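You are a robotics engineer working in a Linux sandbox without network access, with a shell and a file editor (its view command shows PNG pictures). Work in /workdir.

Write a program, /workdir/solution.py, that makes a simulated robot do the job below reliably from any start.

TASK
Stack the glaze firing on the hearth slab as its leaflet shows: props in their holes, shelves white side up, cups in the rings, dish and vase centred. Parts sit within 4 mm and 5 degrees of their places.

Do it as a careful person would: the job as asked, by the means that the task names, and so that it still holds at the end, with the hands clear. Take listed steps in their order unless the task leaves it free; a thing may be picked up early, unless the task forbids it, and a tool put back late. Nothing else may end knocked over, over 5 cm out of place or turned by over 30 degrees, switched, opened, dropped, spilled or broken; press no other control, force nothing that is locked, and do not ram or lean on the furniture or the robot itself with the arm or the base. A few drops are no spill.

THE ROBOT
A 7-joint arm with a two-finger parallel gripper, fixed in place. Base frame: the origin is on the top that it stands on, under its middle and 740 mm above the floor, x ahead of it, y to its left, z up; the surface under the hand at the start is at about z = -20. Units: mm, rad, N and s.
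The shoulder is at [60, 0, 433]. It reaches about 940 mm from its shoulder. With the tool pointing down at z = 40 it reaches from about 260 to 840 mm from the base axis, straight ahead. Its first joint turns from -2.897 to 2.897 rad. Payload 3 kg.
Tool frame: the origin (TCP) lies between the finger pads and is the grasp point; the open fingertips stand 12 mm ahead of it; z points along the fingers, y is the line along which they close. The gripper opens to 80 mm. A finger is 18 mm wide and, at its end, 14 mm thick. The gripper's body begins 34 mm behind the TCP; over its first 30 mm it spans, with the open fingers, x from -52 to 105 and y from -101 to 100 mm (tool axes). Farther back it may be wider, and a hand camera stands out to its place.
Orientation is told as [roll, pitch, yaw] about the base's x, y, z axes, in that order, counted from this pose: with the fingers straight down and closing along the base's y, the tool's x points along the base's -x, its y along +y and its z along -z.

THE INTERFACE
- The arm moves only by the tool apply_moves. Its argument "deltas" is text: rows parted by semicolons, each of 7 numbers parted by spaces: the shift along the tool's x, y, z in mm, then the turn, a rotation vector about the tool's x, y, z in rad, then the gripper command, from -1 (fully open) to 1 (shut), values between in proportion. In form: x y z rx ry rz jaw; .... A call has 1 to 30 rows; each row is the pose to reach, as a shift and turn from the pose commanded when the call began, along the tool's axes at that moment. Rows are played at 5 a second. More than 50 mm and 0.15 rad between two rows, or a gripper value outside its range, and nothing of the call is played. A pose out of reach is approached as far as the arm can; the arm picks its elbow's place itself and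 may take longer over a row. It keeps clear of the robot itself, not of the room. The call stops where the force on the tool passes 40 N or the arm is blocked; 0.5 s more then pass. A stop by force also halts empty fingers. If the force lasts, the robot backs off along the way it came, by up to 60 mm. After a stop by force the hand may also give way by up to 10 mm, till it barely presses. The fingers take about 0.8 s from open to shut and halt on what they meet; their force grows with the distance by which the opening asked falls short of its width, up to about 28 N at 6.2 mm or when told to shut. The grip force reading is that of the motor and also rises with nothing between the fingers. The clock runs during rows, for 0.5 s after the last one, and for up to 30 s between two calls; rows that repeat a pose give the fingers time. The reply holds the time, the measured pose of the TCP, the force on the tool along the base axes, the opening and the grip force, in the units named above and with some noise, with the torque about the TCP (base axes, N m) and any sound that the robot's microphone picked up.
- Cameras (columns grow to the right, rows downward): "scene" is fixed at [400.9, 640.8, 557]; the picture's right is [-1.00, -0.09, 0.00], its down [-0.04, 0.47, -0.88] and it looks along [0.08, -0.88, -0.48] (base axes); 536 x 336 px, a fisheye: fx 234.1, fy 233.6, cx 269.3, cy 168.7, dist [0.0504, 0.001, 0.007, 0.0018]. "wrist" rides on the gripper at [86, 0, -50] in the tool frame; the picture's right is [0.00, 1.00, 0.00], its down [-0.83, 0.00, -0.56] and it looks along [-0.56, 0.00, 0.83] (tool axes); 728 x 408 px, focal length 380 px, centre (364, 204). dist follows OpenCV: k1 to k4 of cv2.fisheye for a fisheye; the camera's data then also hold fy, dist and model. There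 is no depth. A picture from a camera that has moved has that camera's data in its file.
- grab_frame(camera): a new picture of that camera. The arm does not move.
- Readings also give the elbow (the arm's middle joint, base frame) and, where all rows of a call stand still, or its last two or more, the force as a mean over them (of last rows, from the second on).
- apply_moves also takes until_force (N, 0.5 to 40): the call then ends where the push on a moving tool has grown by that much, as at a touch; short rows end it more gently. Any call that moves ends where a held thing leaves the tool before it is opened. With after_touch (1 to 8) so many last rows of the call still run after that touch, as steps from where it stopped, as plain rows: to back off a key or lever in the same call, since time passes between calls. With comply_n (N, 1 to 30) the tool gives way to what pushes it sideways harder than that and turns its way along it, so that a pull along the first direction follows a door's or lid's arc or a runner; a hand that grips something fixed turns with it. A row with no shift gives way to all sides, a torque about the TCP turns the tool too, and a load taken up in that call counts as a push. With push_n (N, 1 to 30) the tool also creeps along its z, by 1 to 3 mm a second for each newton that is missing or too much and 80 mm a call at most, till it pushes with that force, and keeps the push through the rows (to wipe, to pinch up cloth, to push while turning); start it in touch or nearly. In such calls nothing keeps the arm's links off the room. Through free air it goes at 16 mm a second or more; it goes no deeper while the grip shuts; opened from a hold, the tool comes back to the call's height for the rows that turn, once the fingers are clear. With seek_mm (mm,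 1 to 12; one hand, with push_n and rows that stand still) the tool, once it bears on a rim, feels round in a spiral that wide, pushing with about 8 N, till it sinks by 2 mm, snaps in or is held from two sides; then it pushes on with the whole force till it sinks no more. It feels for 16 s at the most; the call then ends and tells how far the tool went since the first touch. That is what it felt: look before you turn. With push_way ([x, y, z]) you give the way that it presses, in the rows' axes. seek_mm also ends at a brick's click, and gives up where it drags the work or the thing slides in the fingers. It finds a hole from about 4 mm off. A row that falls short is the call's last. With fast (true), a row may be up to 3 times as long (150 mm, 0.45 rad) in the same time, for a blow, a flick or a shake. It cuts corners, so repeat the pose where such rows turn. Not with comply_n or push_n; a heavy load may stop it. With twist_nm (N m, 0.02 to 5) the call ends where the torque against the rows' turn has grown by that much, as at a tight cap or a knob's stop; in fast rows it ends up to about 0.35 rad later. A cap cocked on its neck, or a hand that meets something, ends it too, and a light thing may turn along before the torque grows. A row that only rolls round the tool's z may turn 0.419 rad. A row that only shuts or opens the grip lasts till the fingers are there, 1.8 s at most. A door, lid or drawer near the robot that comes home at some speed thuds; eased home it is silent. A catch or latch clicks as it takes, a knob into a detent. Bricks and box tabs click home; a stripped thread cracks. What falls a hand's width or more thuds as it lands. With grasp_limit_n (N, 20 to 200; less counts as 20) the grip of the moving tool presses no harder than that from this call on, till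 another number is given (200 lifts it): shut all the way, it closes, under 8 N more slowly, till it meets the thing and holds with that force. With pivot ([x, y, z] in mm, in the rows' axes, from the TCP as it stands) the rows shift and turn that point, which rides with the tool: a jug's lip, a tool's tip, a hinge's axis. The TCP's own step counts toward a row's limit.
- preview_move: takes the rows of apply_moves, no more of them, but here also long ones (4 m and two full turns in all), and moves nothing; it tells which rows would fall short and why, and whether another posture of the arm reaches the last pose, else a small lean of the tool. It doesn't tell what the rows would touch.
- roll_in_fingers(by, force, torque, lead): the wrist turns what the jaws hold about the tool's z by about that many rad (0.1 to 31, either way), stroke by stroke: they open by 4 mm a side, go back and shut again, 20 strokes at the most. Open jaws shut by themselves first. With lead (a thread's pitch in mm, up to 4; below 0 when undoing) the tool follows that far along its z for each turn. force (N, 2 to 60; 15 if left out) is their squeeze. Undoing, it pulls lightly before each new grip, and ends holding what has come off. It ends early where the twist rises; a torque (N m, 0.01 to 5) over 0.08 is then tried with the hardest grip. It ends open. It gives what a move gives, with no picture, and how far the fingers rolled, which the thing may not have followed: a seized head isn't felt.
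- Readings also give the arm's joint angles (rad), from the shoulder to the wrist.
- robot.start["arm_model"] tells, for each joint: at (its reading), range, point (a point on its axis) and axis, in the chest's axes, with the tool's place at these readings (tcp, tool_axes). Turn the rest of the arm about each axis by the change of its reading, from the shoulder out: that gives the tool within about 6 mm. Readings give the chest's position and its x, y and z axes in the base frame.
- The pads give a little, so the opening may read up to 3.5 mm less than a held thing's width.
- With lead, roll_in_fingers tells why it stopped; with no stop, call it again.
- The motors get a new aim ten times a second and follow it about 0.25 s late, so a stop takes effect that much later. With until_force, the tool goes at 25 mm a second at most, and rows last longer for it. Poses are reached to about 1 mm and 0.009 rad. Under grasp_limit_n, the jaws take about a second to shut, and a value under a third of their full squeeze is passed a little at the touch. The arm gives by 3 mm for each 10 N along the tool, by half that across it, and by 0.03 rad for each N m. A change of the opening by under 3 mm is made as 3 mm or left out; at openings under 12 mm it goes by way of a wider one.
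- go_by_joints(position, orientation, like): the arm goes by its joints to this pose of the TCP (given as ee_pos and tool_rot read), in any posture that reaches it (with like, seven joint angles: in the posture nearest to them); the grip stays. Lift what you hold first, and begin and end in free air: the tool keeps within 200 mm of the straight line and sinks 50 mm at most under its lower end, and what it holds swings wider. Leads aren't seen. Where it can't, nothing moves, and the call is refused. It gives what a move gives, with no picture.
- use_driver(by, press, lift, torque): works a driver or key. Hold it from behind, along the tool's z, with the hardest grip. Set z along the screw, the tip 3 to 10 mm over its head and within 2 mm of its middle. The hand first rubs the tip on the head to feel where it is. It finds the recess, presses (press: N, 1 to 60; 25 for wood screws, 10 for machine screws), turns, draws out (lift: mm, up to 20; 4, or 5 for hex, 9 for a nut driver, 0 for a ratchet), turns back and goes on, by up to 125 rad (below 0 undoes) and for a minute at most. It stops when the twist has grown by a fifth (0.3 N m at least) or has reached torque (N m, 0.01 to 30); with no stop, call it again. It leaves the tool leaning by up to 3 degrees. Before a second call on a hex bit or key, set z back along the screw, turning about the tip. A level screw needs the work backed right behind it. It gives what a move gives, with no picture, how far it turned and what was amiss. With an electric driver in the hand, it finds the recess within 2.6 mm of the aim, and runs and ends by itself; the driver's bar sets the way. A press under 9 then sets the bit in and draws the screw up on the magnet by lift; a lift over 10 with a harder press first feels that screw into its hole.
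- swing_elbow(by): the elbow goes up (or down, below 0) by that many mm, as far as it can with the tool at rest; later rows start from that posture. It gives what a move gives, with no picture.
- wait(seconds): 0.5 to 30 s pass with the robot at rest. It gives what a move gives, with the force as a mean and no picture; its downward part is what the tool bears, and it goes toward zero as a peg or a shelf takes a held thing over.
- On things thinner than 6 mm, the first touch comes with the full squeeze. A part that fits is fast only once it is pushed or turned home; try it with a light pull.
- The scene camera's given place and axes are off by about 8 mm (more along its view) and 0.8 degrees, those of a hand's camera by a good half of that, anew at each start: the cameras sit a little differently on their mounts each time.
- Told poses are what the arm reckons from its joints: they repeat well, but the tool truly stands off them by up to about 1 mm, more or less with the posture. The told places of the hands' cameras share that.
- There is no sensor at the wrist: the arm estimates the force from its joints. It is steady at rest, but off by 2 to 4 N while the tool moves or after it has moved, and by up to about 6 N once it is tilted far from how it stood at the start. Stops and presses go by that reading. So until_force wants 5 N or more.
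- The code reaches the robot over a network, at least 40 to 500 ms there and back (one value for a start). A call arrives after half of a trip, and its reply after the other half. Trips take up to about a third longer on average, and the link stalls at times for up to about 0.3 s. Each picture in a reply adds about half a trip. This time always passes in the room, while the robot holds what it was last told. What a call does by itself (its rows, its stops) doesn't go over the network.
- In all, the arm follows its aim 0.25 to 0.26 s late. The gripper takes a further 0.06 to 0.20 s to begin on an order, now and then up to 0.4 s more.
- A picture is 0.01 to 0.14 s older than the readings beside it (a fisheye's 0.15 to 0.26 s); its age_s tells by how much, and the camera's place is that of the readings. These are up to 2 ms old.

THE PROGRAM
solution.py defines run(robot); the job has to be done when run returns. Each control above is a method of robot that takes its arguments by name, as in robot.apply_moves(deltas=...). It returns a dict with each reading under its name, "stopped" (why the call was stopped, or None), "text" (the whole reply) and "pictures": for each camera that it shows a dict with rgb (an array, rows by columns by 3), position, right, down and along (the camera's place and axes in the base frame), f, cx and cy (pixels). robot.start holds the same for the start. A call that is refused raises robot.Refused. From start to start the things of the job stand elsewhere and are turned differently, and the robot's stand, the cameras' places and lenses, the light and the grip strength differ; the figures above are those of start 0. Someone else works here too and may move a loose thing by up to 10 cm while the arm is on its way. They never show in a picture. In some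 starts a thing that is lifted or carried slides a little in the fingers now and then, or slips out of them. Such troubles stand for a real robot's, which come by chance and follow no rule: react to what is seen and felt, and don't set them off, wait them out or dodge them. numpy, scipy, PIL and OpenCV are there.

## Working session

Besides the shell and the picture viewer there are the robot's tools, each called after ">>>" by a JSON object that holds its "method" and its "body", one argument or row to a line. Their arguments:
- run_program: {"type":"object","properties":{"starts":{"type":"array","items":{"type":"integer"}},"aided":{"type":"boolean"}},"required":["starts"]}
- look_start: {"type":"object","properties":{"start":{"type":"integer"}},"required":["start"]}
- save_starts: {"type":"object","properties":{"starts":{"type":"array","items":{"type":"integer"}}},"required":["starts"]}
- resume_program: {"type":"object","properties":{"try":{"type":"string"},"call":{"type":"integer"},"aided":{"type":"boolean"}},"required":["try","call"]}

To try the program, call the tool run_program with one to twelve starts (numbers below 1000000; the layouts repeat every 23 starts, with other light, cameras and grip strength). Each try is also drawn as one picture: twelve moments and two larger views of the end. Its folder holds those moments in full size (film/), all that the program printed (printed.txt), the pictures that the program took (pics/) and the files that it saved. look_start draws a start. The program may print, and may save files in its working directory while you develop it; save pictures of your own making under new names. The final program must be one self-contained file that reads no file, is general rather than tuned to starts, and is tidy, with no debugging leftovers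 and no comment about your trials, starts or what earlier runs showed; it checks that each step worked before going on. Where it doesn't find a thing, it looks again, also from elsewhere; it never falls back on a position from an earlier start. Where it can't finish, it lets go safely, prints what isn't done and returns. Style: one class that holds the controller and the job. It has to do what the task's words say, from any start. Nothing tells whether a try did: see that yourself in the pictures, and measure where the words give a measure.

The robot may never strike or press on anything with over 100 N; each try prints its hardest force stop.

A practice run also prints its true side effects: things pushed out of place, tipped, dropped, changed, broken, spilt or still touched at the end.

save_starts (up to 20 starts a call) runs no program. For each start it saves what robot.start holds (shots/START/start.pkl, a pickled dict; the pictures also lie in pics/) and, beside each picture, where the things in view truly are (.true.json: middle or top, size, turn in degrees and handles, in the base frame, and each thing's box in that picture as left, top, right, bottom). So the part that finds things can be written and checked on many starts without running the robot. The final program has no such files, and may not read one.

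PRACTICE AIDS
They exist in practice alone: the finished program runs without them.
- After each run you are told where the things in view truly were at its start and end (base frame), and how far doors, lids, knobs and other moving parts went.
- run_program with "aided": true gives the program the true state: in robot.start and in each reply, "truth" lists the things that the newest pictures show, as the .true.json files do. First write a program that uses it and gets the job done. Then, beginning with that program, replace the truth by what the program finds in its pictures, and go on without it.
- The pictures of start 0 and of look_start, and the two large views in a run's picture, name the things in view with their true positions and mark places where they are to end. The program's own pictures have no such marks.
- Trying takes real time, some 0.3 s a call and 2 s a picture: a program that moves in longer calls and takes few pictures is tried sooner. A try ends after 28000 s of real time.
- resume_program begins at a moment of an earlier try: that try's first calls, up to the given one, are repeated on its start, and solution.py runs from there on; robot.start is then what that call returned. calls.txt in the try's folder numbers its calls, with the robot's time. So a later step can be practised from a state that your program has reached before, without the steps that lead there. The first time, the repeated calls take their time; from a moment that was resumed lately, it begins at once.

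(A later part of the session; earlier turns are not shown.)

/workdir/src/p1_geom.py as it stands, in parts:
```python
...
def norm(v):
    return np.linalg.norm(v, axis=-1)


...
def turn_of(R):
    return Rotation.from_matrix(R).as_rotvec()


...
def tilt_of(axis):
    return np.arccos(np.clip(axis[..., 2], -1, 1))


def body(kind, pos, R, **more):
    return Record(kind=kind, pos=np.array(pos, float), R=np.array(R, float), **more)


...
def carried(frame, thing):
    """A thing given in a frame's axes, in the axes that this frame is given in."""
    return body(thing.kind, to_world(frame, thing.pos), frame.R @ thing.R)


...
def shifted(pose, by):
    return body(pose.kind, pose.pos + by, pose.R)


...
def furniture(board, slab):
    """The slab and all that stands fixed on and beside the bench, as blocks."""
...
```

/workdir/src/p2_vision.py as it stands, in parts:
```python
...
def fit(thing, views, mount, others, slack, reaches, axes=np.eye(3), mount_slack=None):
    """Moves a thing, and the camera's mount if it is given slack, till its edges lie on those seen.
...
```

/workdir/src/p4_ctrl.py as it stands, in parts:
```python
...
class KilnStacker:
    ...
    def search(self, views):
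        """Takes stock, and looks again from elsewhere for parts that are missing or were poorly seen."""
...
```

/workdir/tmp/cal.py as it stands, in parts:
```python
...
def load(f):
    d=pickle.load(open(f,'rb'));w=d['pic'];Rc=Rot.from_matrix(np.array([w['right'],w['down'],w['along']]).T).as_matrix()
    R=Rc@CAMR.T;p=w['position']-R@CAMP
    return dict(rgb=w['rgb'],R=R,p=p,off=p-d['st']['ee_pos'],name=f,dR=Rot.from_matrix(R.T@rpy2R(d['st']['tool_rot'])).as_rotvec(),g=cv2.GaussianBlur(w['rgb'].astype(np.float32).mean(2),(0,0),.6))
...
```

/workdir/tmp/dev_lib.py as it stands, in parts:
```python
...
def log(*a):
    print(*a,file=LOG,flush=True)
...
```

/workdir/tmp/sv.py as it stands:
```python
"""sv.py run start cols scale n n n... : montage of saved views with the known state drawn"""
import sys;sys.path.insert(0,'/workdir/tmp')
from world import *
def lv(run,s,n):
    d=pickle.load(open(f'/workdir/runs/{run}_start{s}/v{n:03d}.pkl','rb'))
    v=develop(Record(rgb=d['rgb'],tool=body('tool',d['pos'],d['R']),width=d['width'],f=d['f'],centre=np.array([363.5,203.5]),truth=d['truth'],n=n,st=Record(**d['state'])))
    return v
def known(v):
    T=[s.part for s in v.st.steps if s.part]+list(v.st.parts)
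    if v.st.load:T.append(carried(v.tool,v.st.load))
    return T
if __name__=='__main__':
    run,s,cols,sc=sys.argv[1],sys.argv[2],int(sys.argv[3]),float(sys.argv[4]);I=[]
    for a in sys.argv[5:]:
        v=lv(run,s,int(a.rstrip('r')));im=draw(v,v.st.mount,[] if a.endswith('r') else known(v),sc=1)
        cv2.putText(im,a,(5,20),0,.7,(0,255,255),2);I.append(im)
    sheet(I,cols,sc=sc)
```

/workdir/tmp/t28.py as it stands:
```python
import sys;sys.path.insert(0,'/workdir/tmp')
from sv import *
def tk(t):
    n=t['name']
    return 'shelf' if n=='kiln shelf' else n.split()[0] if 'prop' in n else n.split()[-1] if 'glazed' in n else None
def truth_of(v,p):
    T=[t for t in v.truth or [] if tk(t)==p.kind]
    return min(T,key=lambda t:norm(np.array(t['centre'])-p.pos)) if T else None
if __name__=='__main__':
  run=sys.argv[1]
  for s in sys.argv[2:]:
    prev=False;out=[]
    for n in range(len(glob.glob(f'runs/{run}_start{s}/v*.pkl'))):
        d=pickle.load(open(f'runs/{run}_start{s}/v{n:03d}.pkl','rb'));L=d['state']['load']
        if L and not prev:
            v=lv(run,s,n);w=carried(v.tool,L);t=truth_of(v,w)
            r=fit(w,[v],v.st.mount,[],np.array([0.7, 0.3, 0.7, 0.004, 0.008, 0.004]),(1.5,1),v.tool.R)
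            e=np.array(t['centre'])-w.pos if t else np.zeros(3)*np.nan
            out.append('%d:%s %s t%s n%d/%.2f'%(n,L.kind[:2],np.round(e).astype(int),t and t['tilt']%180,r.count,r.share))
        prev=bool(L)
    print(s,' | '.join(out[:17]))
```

```bash
cd /workdir && n=$(grep -n "< lower" runs/016_start1/log.txt | head -1 | cut -d: -f1); sed -n "$((n-30)),+75p" runs/016_start1/log.txt | grep -v "wait\|match\|> stack_shift\|pic v" | cut -c1-140
```

```text
      #184 t329.4 moves3 [668.5 170.4  29.8] w42.5 F [-0.3 -0.3 -1.6]   
      #185 t331.1 moves4 [667.9 171.1  72.6] w42.5 F [-0.5 -0.5 -0.4]   
> put move cup[669.  179.3  11.3][ 0.01 -1.    0.02] -> cup[548.8 281.3  37.5][0. 0. 1.] cost 6.3 lean 60 True
 > lower stand tool[549.4 275.2  45.5][-0.08  0.86 -0.5 ] q[-0.06  0.95  0.35  1.95  1.37  0.78  0.37] open54 True
      #186 t332.4 joints [701.6 180.7 158.8] w42.5 F [ 0.7 -1.6 -1.5]  dq0.01 
      #187 t337.1 joints [600.5 265.1 155.7] w42.5 F [ 1.5 -3.6  0.3]  dq0.01 
      #188 t338.4 joints [549.  275.3  90.3] w42.5 F [ 1.3 -2.6 -0.3]  dq0.00 
    . fit_held fit cup[548.5 279.9  82.4][-0.02  0.08  1.  ] n47 s1.00 0.0s
   load cup[-4.7 -0.1  7.4][ 0.9  -0.   -0.43] change [2.27 0.07] err [-0.5 -1.1  0.4]t1
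  < stack_shift [ 0.08 -0.53 -0.  ]
      #191 t342.3 moves7 [549.4 276.7  53.9] w42.5 F [ 1.9 -2.8  1. ]   
    . fit_held fit cup[549.5 280.3  46.5][-0.    0.05  1.  ] n48 s0.98 0.0s
   load cup[-4.9 -0.1  6.8][ 0.92 -0.   -0.39] change [0.59 0.05] err [ 0.5 -1.7  0.5]t5
  < stack_shift [ 0.37 -0.61 -0.  ]
      #194 t346.4 moves8 [550.1 276.2  47.2] w42.5 F [ 0.5 -2.1  2.2] stopped in row 8: the force on the tool changed by as much as was aske
      #195 t348.1 moves5 [549.1 275.5  89.6] w42.5 F [ 0.4 -3.3 -0.8]   
 < lower touch
 > lower stand tool[668.9 172.2  15.9][-0.    0.37 -0.93] q[ 0.16  1.    0.1   1.72  0.71  0.45 -2.01] open54 False
      #196 t349.4 joints [596.7 262.9 148.7] w42.5 F [ 0.1 -3.7 -1.5]  dq0.03 
      #197 t354.0 joints [700.5 185.  145.6] w42.5 F [-1.9 -0.7 -1.6]  dq0.02 
      #198 t355.9 joints [669.2 171.7  61. ] w42.5 F [ 0.7 -1.4  1.5]  dq0.02 
    . fit_held fit cup[669.1 178.9  56.3][ 0.   -1.   -0.02] n49 s0.96 0.0s
   load cup[-5.2 -0.   6.4][ 0.94 -0.   -0.35] change [0.47 0.04] err [-0.9 -0.1  2.3]t81
      #201 t360.0 moves7 [668.6 172.4  25. ] w42.5 F [-0.9 -0.8  0.6]   
    . fit_held fit cup[668.5 179.4  20. ][ 0.   -1.    0.02] n49 s0.97 0.0s
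   load cup[-5.1 -0.   6.5][ 0.94 -0.   -0.35] change [0.04 0.  ] err [-0.5 -0.6  2. ]t78
      #204 t363.6 moves8 [669.3 172.1  20.1] w42.5 F [-1.4 -2.4  0.8] stopped in row 6: the force on the tool changed by as much as was aske
      #205 t365.4 moves5 [669.2 172.9  60.2] w42.5 F [-1.1 -1.1 -1.3]   
 < lower touch
 > lower stand tool[674.9 180.1  18.6][-0.35  0.16 -0.92] q[ 0.23  1.13  0.    1.36  0.28  0.99 -3.14] open54 False
      #206 t367.1 joints [700.  193.3 106.4] w42.5 F [-0.4 -1.7 -0.9]  dq0.01 
      #207 t368.9 joints [675.1 179.8  64.3] w42.5 F [ 0.2 -1.4 -0.1]  dq0.04 
    . fit_held fit cup[668.4 180.9  59.8][ 1. -0. -0.] n49 s0.98 0.0s
   load cup[-5.1 -0.1  6.4][ 0.94 -0.   -0.35] change [0.11 0.  ] err [ 0.4 -0.1  1.8]t80
      #210 t372.8 moves7 [674.6 180.4  26.7] w42.5 F [ 1.1 -1.1  1.4]   
    . fit_held fit cup[668.1 181.1  22.1][1.   0.   0.01] n49 s0.98 0.0s
   load cup[-5.  -0.1  6.4][ 0.94 -0.   -0.35] change [0.06 0.  ] err [1.1 0.1 2.1]t80
      #213 t376.6 moves7 [675.9 179.6  20.2] w42.5 F [-1.7 -1.1  7. ]   
 > release 54.44233009682352
      #214 t378.1 moves1 [675.8 179.6  20.1] w54.6 F [-0.3 -0.8  2.2]   
      #215 t379.5 moves3 [682.5 177.   35.7] w54.6 F [-1.9 -1.   0.2]   
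      #216 t380.9 moves3 [699.9 167.6  85.5] w54.6 F [ 0.7 -1.6  0. ]   
 ! put Setback('the cup would not go to its place')
> rise
      #217 t386.4 moves7 [699.7 167.8 205.2] w54.6 F [-0.9 -1.4 -0.1]   
> look_round [548.82 281.27  37.5 ] 320
      #218 t387.8 moves1 [699.7 167.8 205. ] w79.6 F [-0.8 -1.5  0. ]   
      #219 t390.7 joints [484.6 317.3 248.7] w79.6 F [ 0.9 -2.6  0.7]  dq0.02 
      #222 t397.8 joints [494.6 253.6 274.2] w79.6 F [ 0.6 -0.2  0.3]  dq0.04 
      #225 t401.8 joints [613.8 222.9 266.5] w79.6 F [-0.8 -0.1  2.6]  dq0.01 
```

```bash
cd /workdir && sed -n 740,801p runs/016_start9/log.txt | grep -v "#" | sed -e "s/'//g" | cut -c1-130 | head -60
```

```text
 > look_round [536.57 324.84 119.5 ] 270
      pic v80
      pic v81
      pic v82
 < look_round [v80 v81 v82]
 > search [v80 v81 v82]
   stock slab slab[536.6 324.8  17. ][0. 0. 1.] placed [(tall, [-0.2  0.2 -0. ]t0), (tall, [-0.2  0.3 -0. ]t0), (tall, [ 0.1  1.  
      shelf[300.  491.5  71.6][0.7  0.69 0.17] s1.00 False [-1.  -0.5  0.6]t80
      dish[534.6 324.7 111.6][0. 0. 1.] s0.80 True [-2.4 -0.3 -0.4]t0
      short[519.5 386.5 119.1][0. 0. 1.] s0.84 True [-1.5  0.5 -0.9]t0
      short[598.2 307.7 119.1][0. 0. 1.] s0.85 True [-0.8 -0.3 -0.9]t0
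      short[490.5 278.3 119.1][0. 0. 1.] s0.83 True [-1.5  0.3 -0.9]t0
      shelf[535.7 324.3  90.3][ 0.   -0.03  1.  ] s0.77 True [-1.3  0.3 -1.7]t0
      vase[934.8 147.1  11.9][ 0.46 -0.29  0.84] s0.63 False [ 23.8 -16.9 -21.1]t0
  > look_round [299.98 491.53  71.6 ]
      pic v83
      pic v84
      pic v85
  < look_round [v83 v84 v85]
    . match slab [-1.4 -0.1 -0. ] n48 s0.99 [ 2.2  3.7 12. ]t0
   stock slab slab[536.6 324.8  17. ][0. 0. 1.] placed [(tall, [-0.2  0.2 -0. ]t0), (tall, [-0.2  0.3 -0. ]t0), (tall, [ 0.1  1.  
      shelf[299.8 491.3  70.5][0.7  0.7  0.17] s0.91 True [-1.2 -0.7 -0.5]t80
      dish[534.6 324.7 111.6][0. 0. 1.] s0.80 True [-2.4 -0.3 -0.4]t0
      short[519.5 386.5 119.1][0. 0. 1.] s0.84 True [-1.5  0.5 -0.9]t0
      short[598.2 307.7 119.1][0. 0. 1.] s0.85 True [-0.8 -0.3 -0.9]t0
      short[490.5 278.3 119.1][0. 0. 1.] s0.83 True [-1.5  0.3 -0.9]t0
      shelf[535.7 324.3  90.3][ 0.   -0.03  1.  ] s0.77 True [-1.3  0.3 -1.7]t0
      vase[934.8 147.1  11.9][ 0.46 -0.29  0.84] s0.63 False [ 23.8 -16.9 -21.1]t0
  > look_round [934.81 147.14  11.85]
      pic v86
      pic v87
      pic v88
  < look_round [v86 v87 v88]
    . match slab [0. 0. 0.] n0 s0.00 ?
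   stock slab slab[536.6 324.8  17. ][0. 0. 1.] placed [(tall, [-0.2  0.2 -0. ]t0), (tall, [-0.2  0.3 -0. ]t0), (tall, [ 0.1  1.  
      shelf[299.8 491.3  70.5][0.7  0.7  0.17] s0.91 True [-1.2 -0.7 -0.5]t80
      dish[534.6 324.7 111.6][0. 0. 1.] s0.80 True [-2.4 -0.3 -0.4]t0
      short[519.5 386.5 119.1][0. 0. 1.] s0.84 True [-1.5  0.5 -0.9]t0
      short[598.2 307.7 119.1][0. 0. 1.] s0.85 True [-0.8 -0.3 -0.9]t0
      short[490.5 278.3 119.1][0. 0. 1.] s0.83 True [-1.5  0.3 -0.9]t0
      shelf[535.7 324.3  90.3][ 0.   -0.03  1.  ] s0.77 True [-1.3  0.3 -1.7]t0
      vase[909.3 164.1  33. ][0. 0. 1.] s0.94 True [-1.7  0.1  0. ]t0
STATE 375 cpu 57
```

```bash
cd /workdir && python3 tmp/sv.py 016 9 2 1 80 81 82 82r
```

```text
(no output)
```

View /workdir/tmp/m1.png

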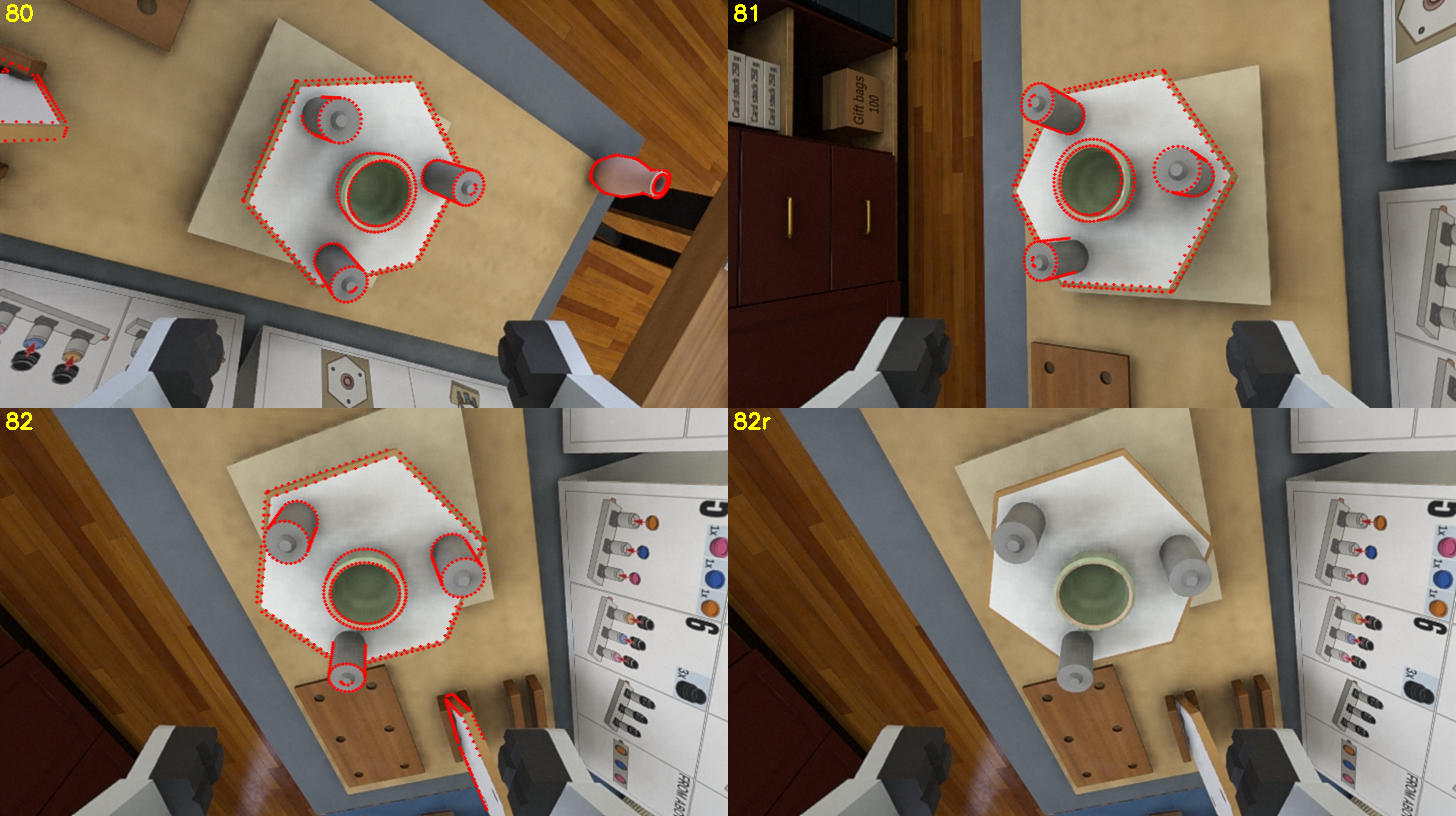

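```bash
cd /workdir && cat > tmp/t29.py <<'EOF'
import sys;sys.path.insert(0,'/workdir/tmp')
from t28 import *
run=sys.argv[1]
for s in sys.argv[2:]:
    L0=None;out=[];cnt=0
    for n in range(len(glob.glob(f'runs/{run}_start{s}/v*.pkl'))):
        d=pickle.load(open(f'runs/{run}_start{s}/v{n:03d}.pkl','rb'));L=d['state']['load']
        if not L: L0=None;continue
        if L0 is None: L0=L;cnt+=1
        tool=body('tool',d['pos'],d['R']);w=carried(tool,L0);t=truth_of(Record(truth=d['truth']),w)
        if not t: out.append('%d:%s none'%(n,L.kind));continue
        e=np.array(t['centre'])-w.pos;tl=np.degrees(tilt_of(w.R[:,2]));dt=min(abs(tl-t['tilt']),abs(180-tl-t['tilt']))
        if norm(e)>2.7 or dt>2.5: out.append('%d:%s tool%s dt%.0f'%(n,L.kind,np.round(e@tool.R,1),dt))
    print(s,cnt,'carries',' | '.join(out))
EOF
export OMP_NUM_THREADS=1; python3 tmp/t29.py 016 1 3 7 9 13 2>&1 | sed 's/  */ /g'
```

```text
1 17 carries 141:shelf tool[1. 0.5 2.5] dt0
3 39 carries 
7 39 carries 
9 36 carries 200:dish tool[ 1.1 -0. -3.4] dt0 | 201:dish tool[ 1.1 -0.3 -3.2] dt0 | 235:dish tool[ 1.4 -0.8 -3.3] dt0 | 236:dish tool[ 1.3 -0.8 -3.1] dt0 | 255:dish tool[ 1. -0.8 -3.7] dt0 | 256:dish tool[ 1.1 -1. -3.9] dt0
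13 8 carries 
```

```bash
cd /workdir && sed -n 415,569p runs/016_start7/log.txt | grep -v "#\|True \[\|pic v" | sed -e "s/'//g" | cut -c1-130 | head -70; cat tmp/a.txt tmp/b.txt | grep -v "^==" | grep -c detour; grep -A4 "== 2$\|== 20\|== 15\|== 17" tmp/a.txt tmp/b.txt | cut -c1-150
```

```text
 < look_round [v48 v49 v50]
 > search [v48 v49 v50]
    . match slab [-0.  -0.3 -0. ] n137 s1.00 [ 3.9  3.3 12. ]t0
   stock slab slab[572.9 289.6  17. ][0. 0. 1.] placed [(tall, [-0.2 -0.1 -0. ]t180), (tall, [-0.3 -0.  -0. ]t0), (tall, [-0.3 -0.
      shelf[336.9 457.2  70.8][0.7  0.69 0.17] s1.00 False [-0.1  0.2 -0.2]t80
  > look_round [336.94 457.18  70.83]
  < look_round [v51 v52 v53]
    . match slab [-0.3 -0.  -0. ] n26 s1.00 [ 3.5  3.5 12. ]t0
   stock slab slab[572.9 289.6  17. ][0. 0. 1.] placed [(tall, [-0.2 -0.1 -0. ]t180), (tall, [-0.3 -0.  -0. ]t0), (tall, [-0.3 -0.
STATE 221 cpu 44
    . choose_move move shelf[276.9 396.9  71.1][0.7  0.7  0.17] -> shelf[572.9 289.6  92. ][0. 0. 1.] cost 5.6 lean 90 0.6s
> take move shelf[276.9 396.9  71.1][0.7  0.7  0.17] -> shelf[572.9 289.6  92. ][0. 0. 1.] cost 5.6 lean 90
 > sighted_shift shelf[276.9 396.9  71.1][0.7  0.7  0.17]
    . match shelf [0.3 0.1 0.4] n72 s0.99 [0.2 0.  0.5]t80
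 < sighted_shift [0.28 0.12 0.42]
 > sighted_shift shelf[276.9 396.9  71.1][0.7  0.7  0.17]
    . match shelf [0.  0.2 0. ] n26 s0.96 [-0.1  0.1  0.1]t80
 < sighted_shift [0.04 0.18 0.03]
> put move shelf[276.9 396.9  71.1][0.7  0.7  0.17] -> shelf[572.9 289.6  92. ][0. 0. 1.] cost 5.6 lean 90 True
 > lower stand tool[590.4 224.4 115. ][-0.26  0.95 -0.16] q[-0.07  0.99  0.14  1.73  1.22  1.43 -1.12] open68 True
    . fit_held fit shelf[573.1 290.4 138.6][-0.04  0.15  0.99] n26 s1.00 0.0s
   load shelf[-0.5 -0.2 69.7][-0.  1.  0.] change [0.7 0. ] err [ 1.1 -0.6 -0.4]t9
  > stack_shift v56
    . match tall [ 0.2 -0.8 -0.2] n48 s0.93 [-0.  -0.9 -0.2]t180
    . match tall [ 0.1 -0.6 -0.2] n49 s1.00 [ 0.8 -0.6 -0.2]t0
    . match tall [ 0.2 -0.4 -0.2] n72 s0.97 [-0.1 -0.5 -0.2]t0
    . match cup [ 0.2 -0.1  0. ] n58 s0.76 [ 0.4 -0.6  0.5]t0
    . match cup [ 0.3 -0.6  0. ] n62 s0.94 [ 0.2 -1.3  0.5]t0
    . match cup [ 0.1 -0.7 -0.1] n108 s0.95 [ 0.3 -1.3  0.4]t0
    . match slab [-0.2 -0.3 -0. ] n7 s0.71 [ 3.7  3.3 11.9]t0
  < stack_shift [ 0.16 -0.53 -0.  ]
    . fit_held fit shelf[572.7 290.  112.7][-0.04  0.15  0.99] n26 s1.00 0.0s
   load shelf[-0.3 -0.2 69.4][-0.  1.  0.] change [0.37 0.  ] err [ 0.7 -1.  -0.3]t9
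  > stack_shift v57
    . match tall [-0.  -0.6 -0.2] n65 s0.86 [-0.2 -0.7 -0.2]t180
    . match tall [ 0.5 -0.2 -0. ] n12 s1.00 [ 1.2 -0.2 -0. ]t0
    . match tall [ 0.2  0.1 -0. ] n20 s1.00 [-0.2 -0.  -0. ]t0
    . match cup [ 0.2 -0.2 -0. ] n7 s0.86 [ 0.3 -0.6  0.5]t0
    . match cup [-0.1 -0.8 -0.2] n89 s0.83 [-0.2 -1.4  0.3]t0
    . match cup [-0.1 -0.5 -0.1] n93 s0.97 [ 0.2 -1.1  0.4]t0
    . match slab [0. 0. 0.] n0 s0.00 [ 3.9  3.6 12. ]t0
  < stack_shift [-0.08 -0.59 -0.  ]
 > release 68.01130745482561
> inspect_stack
 > look_round [572.89 289.56  92.  ] 270
 < look_round [v58 v59 v60]
 > search [v58 v59 v60]
   stock slab slab[572.9 289.6  17. ][0. 0. 1.] placed [(tall, [-0.2 -0.1 -0. ]t180), (tall, [ 0.7 -0.  -0. ]t0), (tall, [-0.3 -0.
      short[372.5 495.5  15.5][-0.46 -0.47  0.75] s0.85 False [-0.5  1.5 -2.5]t41
      vase[844.7   9.   33. ][0. 0. 1.] s0.96 False [ 1.7 -1.   0. ]t0
  > look_round [372.45 495.5   15.49]
  < look_round [v61 v62 v63]
   stock slab slab[572.9 289.6  17. ][0. 0. 1.] placed [(tall, [-0.2 -0.1 -0. ]t180), (tall, [ 0.7 -0.  -0. ]t0), (tall, [-0.3 -0.
      vase[844.7   9.   33. ][0. 0. 1.] s0.96 False [ 1.7 -1.   0. ]t0
  > look_round [844.66   9.02  33.  ]
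  < look_round [v64 v65 v66]
   stock slab slab[572.9 289.6  17. ][0. 0. 1.] placed [(tall, [-0.2 -0.1 -0. ]t180), (tall, [ 0.7 -0.  -0. ]t0), (tall, [-0.3 -0.
STATE 274 cpu 47
19
tmp/a.txt:== 2
tmp/a.txt-    detour tall [244.   3.  26.] lean70 d[ 7.  0. 19.] c9.0(t1.8 p1.5) tooltilt 23/20 to [165. 100.   6.] [-0.97  0.26  0.  ] 87s
tmp/a.txt-     3.4 4.6 0.4 0.5 0.8 2.7 5.7/11/1.6/y133 4.4 1.0 1.2 0.6 1.8/0/0.9/y48 0.9 138s
tmp/a.txt-== 3
tmp/a.txt-    short [ 435. -160.   -6.] lean80 d[ 7.  0. 15.] c7.5(t3.5 p1.9) tooltilt 15/80
--
tmp/b.txt:== 20
tmp/b.txt-    detour cup [ -73. -205.    1.] lean100 d[ 0.  0. 10.] c8.2(t0.4 p0.4) tooltilt 13/10 to [-195.   40.   14.] [-0.71 -0.71  0.  ] 23s
tmp/b.txt-    cup [-195.   40.   14.] lean60 d[6. 0. 8.] c6.1(t0.4 p3.9) tooltilt 30/60
tmp/b.txt-     0.3 0.3 0.5 6.1 0.7 0.6 4.8/9/0.2/y133 3.8 4.2 0.6 0.7 2.0/0/0.7/y48 0.7 68s
tmp/b.txt-== 13
--
tmp/b.txt:== 15
tmp/b.txt-    detour cup [-196. -205.    1.] lean110 d[0. 0. 4.] c8.7(t1.1 p0.4) tooltilt 23/20 to [-195.  100.   14.] [-0.97 -0.26  0.  ] 24s
tmp/b.txt-    cup [-195.  100.   14.] lean40 d[ 4.  0. 10.] c5.9(t0.9 p3.7) tooltilt 51/40
tmp/b.txt-     3.2 0.4 0.1 0.4 5.9 0.8 5.1/9/0.2/y133 3.0 0.5 1.1 1.0 2.4/0/0.9/y48 0.8 126s
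tmp/b.txt-== 16
--
tmp/b.txt:== 17
tmp/b.txt-    detour tall [  84. -205.   -6.] lean100 d[7. 0. 6.] c6.7(t0.4 p0.2) tooltilt 10/10 to [-270.  -35.    6.] [-0.97 -0.26  0.  ] 76s
tmp/b.txt-     3.2 0.5 0.2 0.4 2.3 1.0 5.1/9/0.7/y133 3.8 0.5 0.7 1.1 1.9/0/0.7/y48 0.7 117s
tmp/b.txt-== 18
tmp/b.txt-    cup [-383. -135.   12.] lean40 d[ 4.  0. 10.] c6.7(t1.7 p3.8) tooltilt 40/40
```

```bash
cd /workdir && cat > tmp/t30.py <<'EOF'
import sys;sys.path.insert(0,'/workdir/tmp')
from t28 import *
D=[]
for run,s in [('016',s) for s in (1,3,7,9,13)]:
    L0=None;seen={}
    for n in range(len(glob.glob(f'runs/{run}_start{s}/v*.pkl'))):
        d=pickle.load(open(f'runs/{run}_start{s}/v{n:03d}.pkl','rb'));L=d['state']['load']
        if not L: L0=None;continue
        if L0 is None: L0=L;k=0;seen[L.kind]=seen.get(L.kind,0)+1
        k+=1
        if k<=2 and seen[L.kind]<=5 and not(L.kind=='dish' and seen[L.kind]>3): D.append((run,s,n,L0))
pickle.dump(D,open('tmp/held.pkl','wb'))
rows={}
for run,s,n,L in D:
    v=lv(run,s,n);w=carried(v.tool,L);m=v.st.mount;O=furniture(v.st.board,v.st.slab)+known(v)[:-1]
    a=fit(w,[v],m,O,np.array([3,.4,3,.004,.006,.004]),(3,2,1.2),v.tool.R)
    b=fit(w,[v],m,O,np.array([3,.4,3,.004,.08,.004]),(3,2,1.2,1),v.tool.R)
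    lean=np.degrees(np.arccos(abs(L.R[2,2])))
    key=(L.kind,'top' if lean<35 else 'side')
    rows.setdefault(key,[]).append([*((a.thing.pos-w.pos)@v.tool.R),a.share,a.count,*((b.thing.pos-w.pos)@v.tool.R)[[0,2]],np.degrees(turn_of(b.thing.R@w.R.T)@v.tool.R[:,1]),b.share])
np.set_printoptions(precision=2,linewidth=150)
for key,r in sorted(rows.items()):
    r=np.array(r);print(key,len(r));print('  mean',r.mean(0));print('  min ',r.min(0));print('  max ',r.max(0))
EOF
export OMP_NUM_THREADS=1; python3 tmp/t30.py
```

```text
('cup', 'side') 8
  mean [-0.07  0.13 -0.69  0.96 52.25 -0.48 -1.08 -2.74  0.96]
  min  [-1.26 -0.05 -0.91  0.91 45.   -1.84 -1.89 -6.28  0.93]
  max  [ 0.86  0.3  -0.33  1.   70.    0.81 -0.26  1.02  1.  ]
('cup', 'top') 26
  mean [-0.28 -0.02  0.34  0.98 36.04 -0.74  0.88  0.84  0.99]
  min  [-1.01 -0.41 -1.02  0.93 14.   -2.01 -1.5  -1.39  0.93]
  max  [ 0.52  0.44  1.28  1.   60.    0.94  2.38  2.44  1.  ]
('dish', 'top') 20
  mean [ 0.27 -0.02 -0.41  0.93 42.75  0.15 -0.29  0.14  0.92]
  min  [-2.96 -0.9  -1.98  0.27 15.   -0.74 -2.11 -2.85  0.23]
  max  [ 2.14  0.64  2.99  1.   56.    2.06  1.31  1.7   1.  ]
('shelf', 'side') 12
  mean [ 0.14  0.   -0.19  0.99 28.67  0.14 -0.23  0.27  0.99]
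  min  [-1.51 -0.25 -1.2   0.94 20.   -1.18 -1.03 -0.39  0.97]
  max  [ 1.94  0.21  0.8   1.   36.    1.76  0.55  1.31  1.  ]
('short', 'side') 14
  mean [-0.38 -0.15  0.16  0.97 25.93 -0.12 -0.07 -0.38  0.98]
  min  [-1.42 -0.75 -1.53  0.88  8.   -1.14 -1.29 -1.78  0.88]
  max  [ 0.72  0.42  2.65  1.   50.    0.72  2.59  1.27  1.  ]
('short', 'top') 20
  mean [-0.26 -0.04 -0.31  0.98 28.9  -0.48 -0.06  0.22  0.99]
  min  [-1.06 -0.57 -1.69  0.89 21.   -1.17 -1.12 -0.81  0.88]
  max  [ 0.97  0.64  0.47  1.   32.    0.37  0.55  0.73  1.  ]
('tall', 'side') 8
  mean [-0.41 -0.06 -0.11  0.98 25.62 -0.34  0.01  0.1   0.98]
  min  [-0.8  -0.63 -0.91  0.94 18.   -0.83 -0.6  -1.15  0.94]
  max  [-0.22  0.49  0.8   1.   42.   -0.11  0.52  0.67  1.  ]
('tall', 'top') 22
  mean [-0.67  0.18  0.2   0.99 40.5  -0.92  0.5   0.23  1.  ]
  min  [-1.17 -0.17 -0.27  0.92 36.   -1.82 -0.09 -0.51  0.97]
  max  [-0.24  0.79  0.74  1.   44.   -0.35  0.94  0.97  1.  ]
('vase', 'top') 2
  mean [-0.32  0.28 -0.64  1.   55.5  -0.64 -0.74  1.19  1.  ]
  min  [-0.37  0.27 -0.78  1.   55.   -0.73 -0.93  1.07  1.  ]
  max  [-0.27  0.3  -0.5   1.   56.   -0.55 -0.55  1.3   1.  ]
```

```bash
cd /workdir && sed -n 732,782p runs/016_start7/log.txt | grep -v "wait\|match" | cut -c1-140; python3 tmp/sv.py 016 7 2 0.8 82 83 84 85
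```

```text
    . choose_move move dish[603.7  77.3   7. ][0. 0. 1.] -> dish[572.6 289.6 112. ][0. 0. 1.] cost 0.6 lean 0 1.1s
> take move dish[603.7  77.3   7. ][0. 0. 1.] -> dish[572.6 289.6 112. ][0. 0. 1.] cost 0.6 lean 0
      #350 t492.9 moves1 [553.7 351.5 201.8] w70.8 F [ 0.3  1.4 -1. ]   
      #351 t493.8 joints [574.  341.2 234. ] w70.8 F [ 0.2  1.4 -2.1]  dq0.00 
      #352 t495.8 joints [626.1 110.4 129.2] w70.8 F [ 0.9  0.6 -0.7]  dq0.02 
      #353 t496.9 joints [603.9  78.3  82. ] w70.8 F [ 1.3  1.  -1.7]  dq0.01 
 > sighted_shift dish[603.7  77.3   7. ][0. 0. 1.]
      pic v82
 < sighted_shift [-0.85  0.89  1.32]
      #356 t502.2 moves12 [602.5  77.6  13.3] w70.8 F [0.2 1.4 0.1]   
 > sighted_shift dish[603.7  77.3   7. ][0. 0. 1.]
      pic v83
 < sighted_shift [-0.22  1.24  0.48]
      #359 t504.9 moves1 [602.6  76.8  13.2] w56.3 F [-0.1  1.3  0. ]   
      #360 t506.0 moves3 [602.5  78.4  24.3] w56.3 F [ 0.9  1.3 -0.5]   
      #361 t507.4 moves4 [602.7  77.7  68.3] w56.3 F [ 0.   0.6 -1.6]   
> put move dish[603.7  77.3   7. ][0. 0. 1.] -> dish[572.6 289.6 112. ][0. 0. 1.] cost 0.6 lean 0 True
 > lower stand tool[572.6 289.6 117. ][ 0.  0. -1.] q[ 0.56  0.66 -0.04  2.03  0.05  0.45 -0.32] open67 True
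      #362 t508.3 joints [625.2 103.2 114. ] w56.3 F [-0.8  1.4 -3.9]  dq0.01 
      #363 t509.6 joints [593.5 284.4 196. ] w56.3 F [ 1.7  0.2 -1.7]  dq0.00 
      #364 t510.5 joints [572.4 289.2 161.7] w56.3 F [ 0.1  0.9 -1. ]  dq0.00 
      pic v84
    . fit_held fit dish[570.8 288.4 159.2][-0.  0.  1.] n28 s0.71 0.4s
   load dish[1.5 0.9 2.8][-0. -0. -1.] change [2.94 0.01] err [-3.2 -1.6  3.2]t0
  > stack_shift v84
  < stack_shift [-0.22 -0.12  0.  ]
      #367 t514.3 moves7 [574.1 290.2 124. ] w56.3 F [ 0.1  0.3 -1.6]   
      pic v85
    . fit_held fit dish[572.4 289.7 121.5][-0.  0.  1.] n9 s0.61 0.4s
   load dish[1.5 0.9 2.7][-0. -0. -1.] change [0.04 0.  ] err [-2.6 -1.3  3.5]t0
  > stack_shift v85
  < stack_shift [-0.2   0.16  0.  ]
      #370 t518.2 moves8 [574.2 290.3 118.1] w56.3 F [-0.1  0.5 -1.4] stopped in row 8: the force on the tool changed by as much as was aske
      #371 t519.7 moves5 [574.2 290.2 159.3] w56.3 F [-0.6  0.7 -2. ]   
 < lower touch
 > lower stand tool[574.2 290.  114.7][ 0.  0. -1.] q[ 0.55  0.67 -0.04  2.02  0.05  0.45 -0.32] open67 True
```

View /workdir/tmp/m1.png

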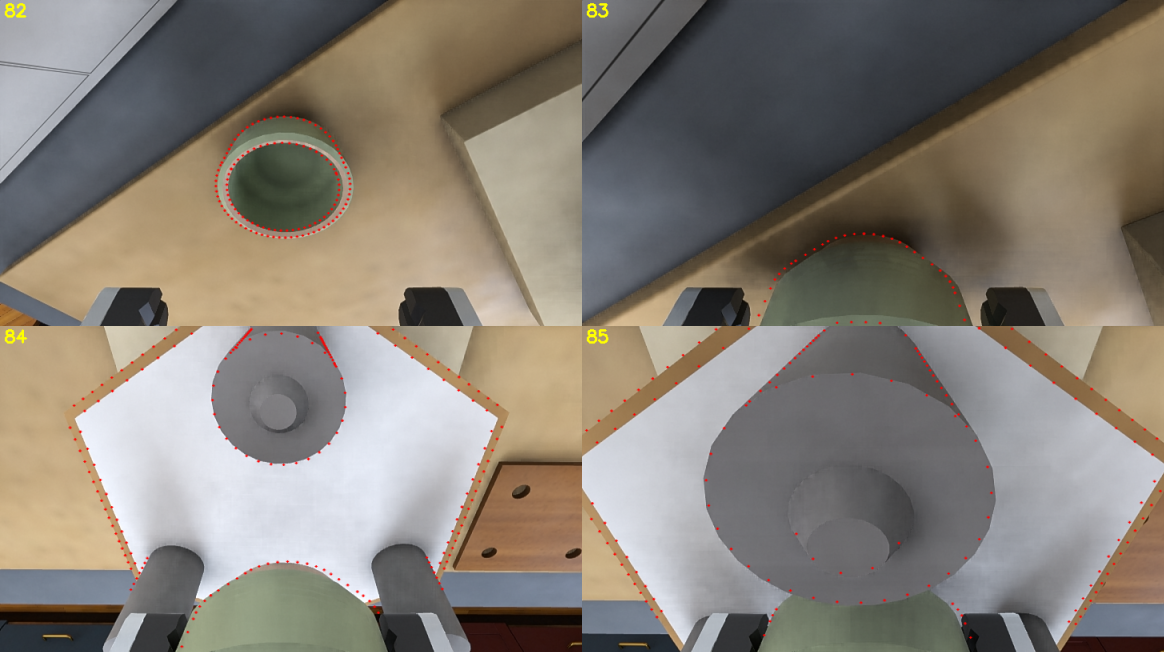

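```bash
cd /workdir && cat > tmp/t31.py <<'EOF'
import sys,re;sys.path.insert(0,'/workdir/tmp')
from t28 import *
import copy
for s in (1,3,7,9):
    L=open(f'runs/016_start{s}/log.txt').read().split('\n');cnt=0
    for i,l in enumerate(L):
        if '> inspect_stack' in l:
            m=next(re.search(r'< look_round \[(.*)\]',x) for x in L[i:] if '< look_round' in x)
            V=[lv('016',s,int(a[1:])) for a in m.group(1).split()];st=V[0].st
            P=[x.part for x in st.steps if x.part];sh=[p for p in P if p.kind=='shelf']
            if not sh: continue
            cnt+=1
            if cnt>5:break
            F=furniture(st.board,st.slab);O=[f for f in F if f.name!='slab']+P+st.parts
            A=[];out=[]
            for v in V:
                r=fit(st.slab,[v],st.mount,O,(2,2,.1,.0005,.0005,.002),(4,2.5,1.5));d=(r.thing.pos-st.slab.pos)*[1,1,0]
                out.append('n%d s%.2f %s'%(r.count,r.share,np.round(d[:2],1)));a=copy.copy(v);a.tool=shifted(v.tool,-d*(r.count>=20));A.append(a)
            g=body('shelf',[*st.slab.pos[:2],92+55*(len(sh)-1)],st.slab.R);O2=F+[p for p in P if p is not sh[-1]]+st.parts;res=[]
            for W in (V,A):
                r=fit(g,W,st.mount,O2,(3,3,3,.03,.03,.03),(4,2.5,1.5));res.append('%s %s s%.2f'%(np.round(r.thing.pos-g.pos,1),np.round(np.degrees(turn_of(r.thing.R@g.R.T)),1),r.share))
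            print(s,V[0].n,len(P),' | '.join(out),'\n      ',' => '.join(res))
EOF
export OMP_NUM_THREADS=1; python3 tmp/t31.py | sed 's/  */ /g'
```

```text
1 111 7 n28 s1.00 [0.2 0.7] | n27 s1.00 [-0. -0.2] | n28 s1.00 [ 0.4 -0.1] 
 [ 0.8 -0.6 -0.2] [ 0.1 -0.2 0. ] s0.97 => [ 0.6 -0.6 0.3] [-0. -0. 0.] s0.98
1 136 11 n24 s1.00 [0.1 0.3] | n26 s1.00 [ 0.1 -0.2] | n29 s1.00 [ 0.3 -0.3] 
 [ 0.7 -0.7 -0.1] [-0. -0.1 0.1] s0.96 => [ 0.6 -0.6 0.2] [-0.1 -0. 0.1] s0.96
1 143 12 n26 s1.00 [-0.3 0.4] | n25 s1.00 [-0.1 0. ] | n22 s1.00 [ 0.5 -0.2] 
 [ 0.8 -0.6 -0.1] [ 0. -0.2 0. ] s0.96 => [ 0.8 -0.7 0.3] [-0.1 0.1 0. ] s0.97
1 150 13 n19 s1.00 [-0.1 0.5] | n21 s1.00 [ 0. -0.2] | n26 s1.00 [ 0.4 -0.2] 
 [ 1. -0.8 0.1] [-0.1 -0.1 0. ] s0.92 => [ 0.9 -0.7 0.3] [-0.1 -0. 0. ] s0.91
3 59 7 n28 s1.00 [-0.7 0.2] | n31 s1.00 [-0.7 -0.3] | n31 s1.00 [-0.1 -0.4] 
 [-0.2 -1. 0.4] [ 0.1 -0.2 0.2] s1.00 => [ 0.3 -0.8 0.8] [ 0. -0. 0.2] s0.99
3 81 11 n30 s1.00 [-0.5 0.4] | n30 s1.00 [-0.6 -0. ] | n33 s1.00 [-0.2 -0.5] 
 [-0.1 -0.8 0.5] [ 0.1 -0.2 0.3] s0.99 => [ 0.3 -0.8 1. ] [0. 0. 0.3] s0.99
3 98 11 n32 s1.00 [-0.4 0.5] | n32 s1.00 [-0.5 -0.4] | n28 s1.00 [ 0.1 -0.3] 
 [ 0. -0.9 0.5] [ 0.1 -0.2 0.2] s0.99 => [ 0.3 -0.8 1. ] [-0.1 -0. 0.2] s0.98
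3 112 11 n32 s1.00 [-0.3 0.6] | n33 s1.00 [-0.6 -0.4] | n26 s1.00 [ 0.2 -0.3] 
 [ 0.1 -0.9 0.3] [ 0.2 -0.3 0.2] s0.99 => [ 0.3 -0.8 1. ] [-0.1 0. 0.3] s0.98
3 147 11 n31 s1.00 [-0.2 0.4] | n33 s1.00 [-0.6 -0.1] | n33 s1.00 [-0.1 -0.5] 
 [ 0. -0.7 0.6] [ 0.1 -0.2 0.2] s0.99 => [ 0.4 -0.7 1.2] [-0.1 0. 0.2] s0.99
7 58 7 n27 s1.00 [-0.2 0.2] | n28 s1.00 [-0.4 -0.5] | n30 s1.00 [ 0.3 -0.2] 
 [-0.3 0. -0.1] [ 0. -0.2 0.5] s1.00 => [-0.2 0.2 0.3] [-0.1 0.1 0.5] s1.00
7 88 11 n27 s1.00 [-0.4 0.2] | n28 s1.00 [-0.2 -0.4] | n32 s1.00 [ 0.1 -0.2] 
 [-0.4 0. -0.1] [-0. -0.2 0.5] s1.00 => [-0.2 0.2 0.2] [-0.1 0. 0.5] s0.99
7 105 11 n30 s1.00 [-0.5 0.1] | n33 s1.00 [-0.2 -0.2] | n27 s1.00 [-0.3 -0.2] 
 [-0.6 0.2 0. ] [-0. 0. 0.6] s0.99 => [-0.2 0.3 0.2] [-0.1 0.1 0.5] s0.99
7 119 11 n31 s1.00 [-0.5 0.2] | n33 s1.00 [-0.2 -0.3] | n26 s1.00 [ 0.2 -0.3] 
 [-0.3 0.1 -0.4] [ 0. -0. 0.5] s0.98 => [-0.3 0.3 0. ] [-0.1 0. 0.5] s0.99
7 133 11 n31 s1.00 [-0.4 0. ] | n33 s1.00 [-0.1 -0.3] | n26 s1.00 [ 0.1 -0.1] 
 [-0.4 0.2 -0.1] [-0.1 -0. 0.5] s0.99 => [-0.3 0.3 0. ] [-0.1 0.1 0.5] s0.99
9 58 7 n29 s1.00 [-0.5 0.6] | n30 s1.00 [-0.7 -0.5] | n30 s1.00 [ 0.1 -0.5] 
 [ 0. -0.3 -0.5] [ 0.4 -0.1 -0.1] s0.99 => [ 0.4 -0.1 0.3] [ 0.2 0.2 -0. ] s0.99
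9 80 11 n30 s1.00 [-0.9 -0.2] | n31 s1.00 [-1.9 -0.9] | n28 s1.00 [-0.4 -0.7] 
 [-0.5 -0.6 -0.3] [ 0.2 0.3 -0.1] s0.89 => [ 0.3 -0.1 0.2] [ 0.2 0.4 -0. ] s0.98
9 103 11 n30 s1.00 [-1.7 -0.5] | n31 s1.00 [-1.8 -1.3] | n28 s1.00 [-0.4 -0.8] 
 [-1.2 -0.9 -0.7] [-0. -0. -0.] s0.86 => [0.3 0. 0. ] [ 0.1 0.4 -0. ] s0.98
9 120 11 n31 s1.00 [-1.6 -0.5] | n31 s1.00 [-1.7 -0.6] | n29 s1.00 [-0. -0.8] 
 [-1.1 -0.6 -0.5] [ 0.2 -0.2 -0. ] s0.85 => [ 0.3 -0. 0.2] [ 0.1 0.3 -0. ] s0.98
9 147 11 n30 s1.00 [-1.6 -0.6] | n31 s1.00 [-1.6 -0.8] | n29 s1.00 [-0.5 -0.4] 
 [-1. -0.8 -0.3] [ 0.1 0.1 -0. ] s0.90 => [ 0.4 -0. 0.2] [ 0.1 0.3 -0.1] s0.99
```

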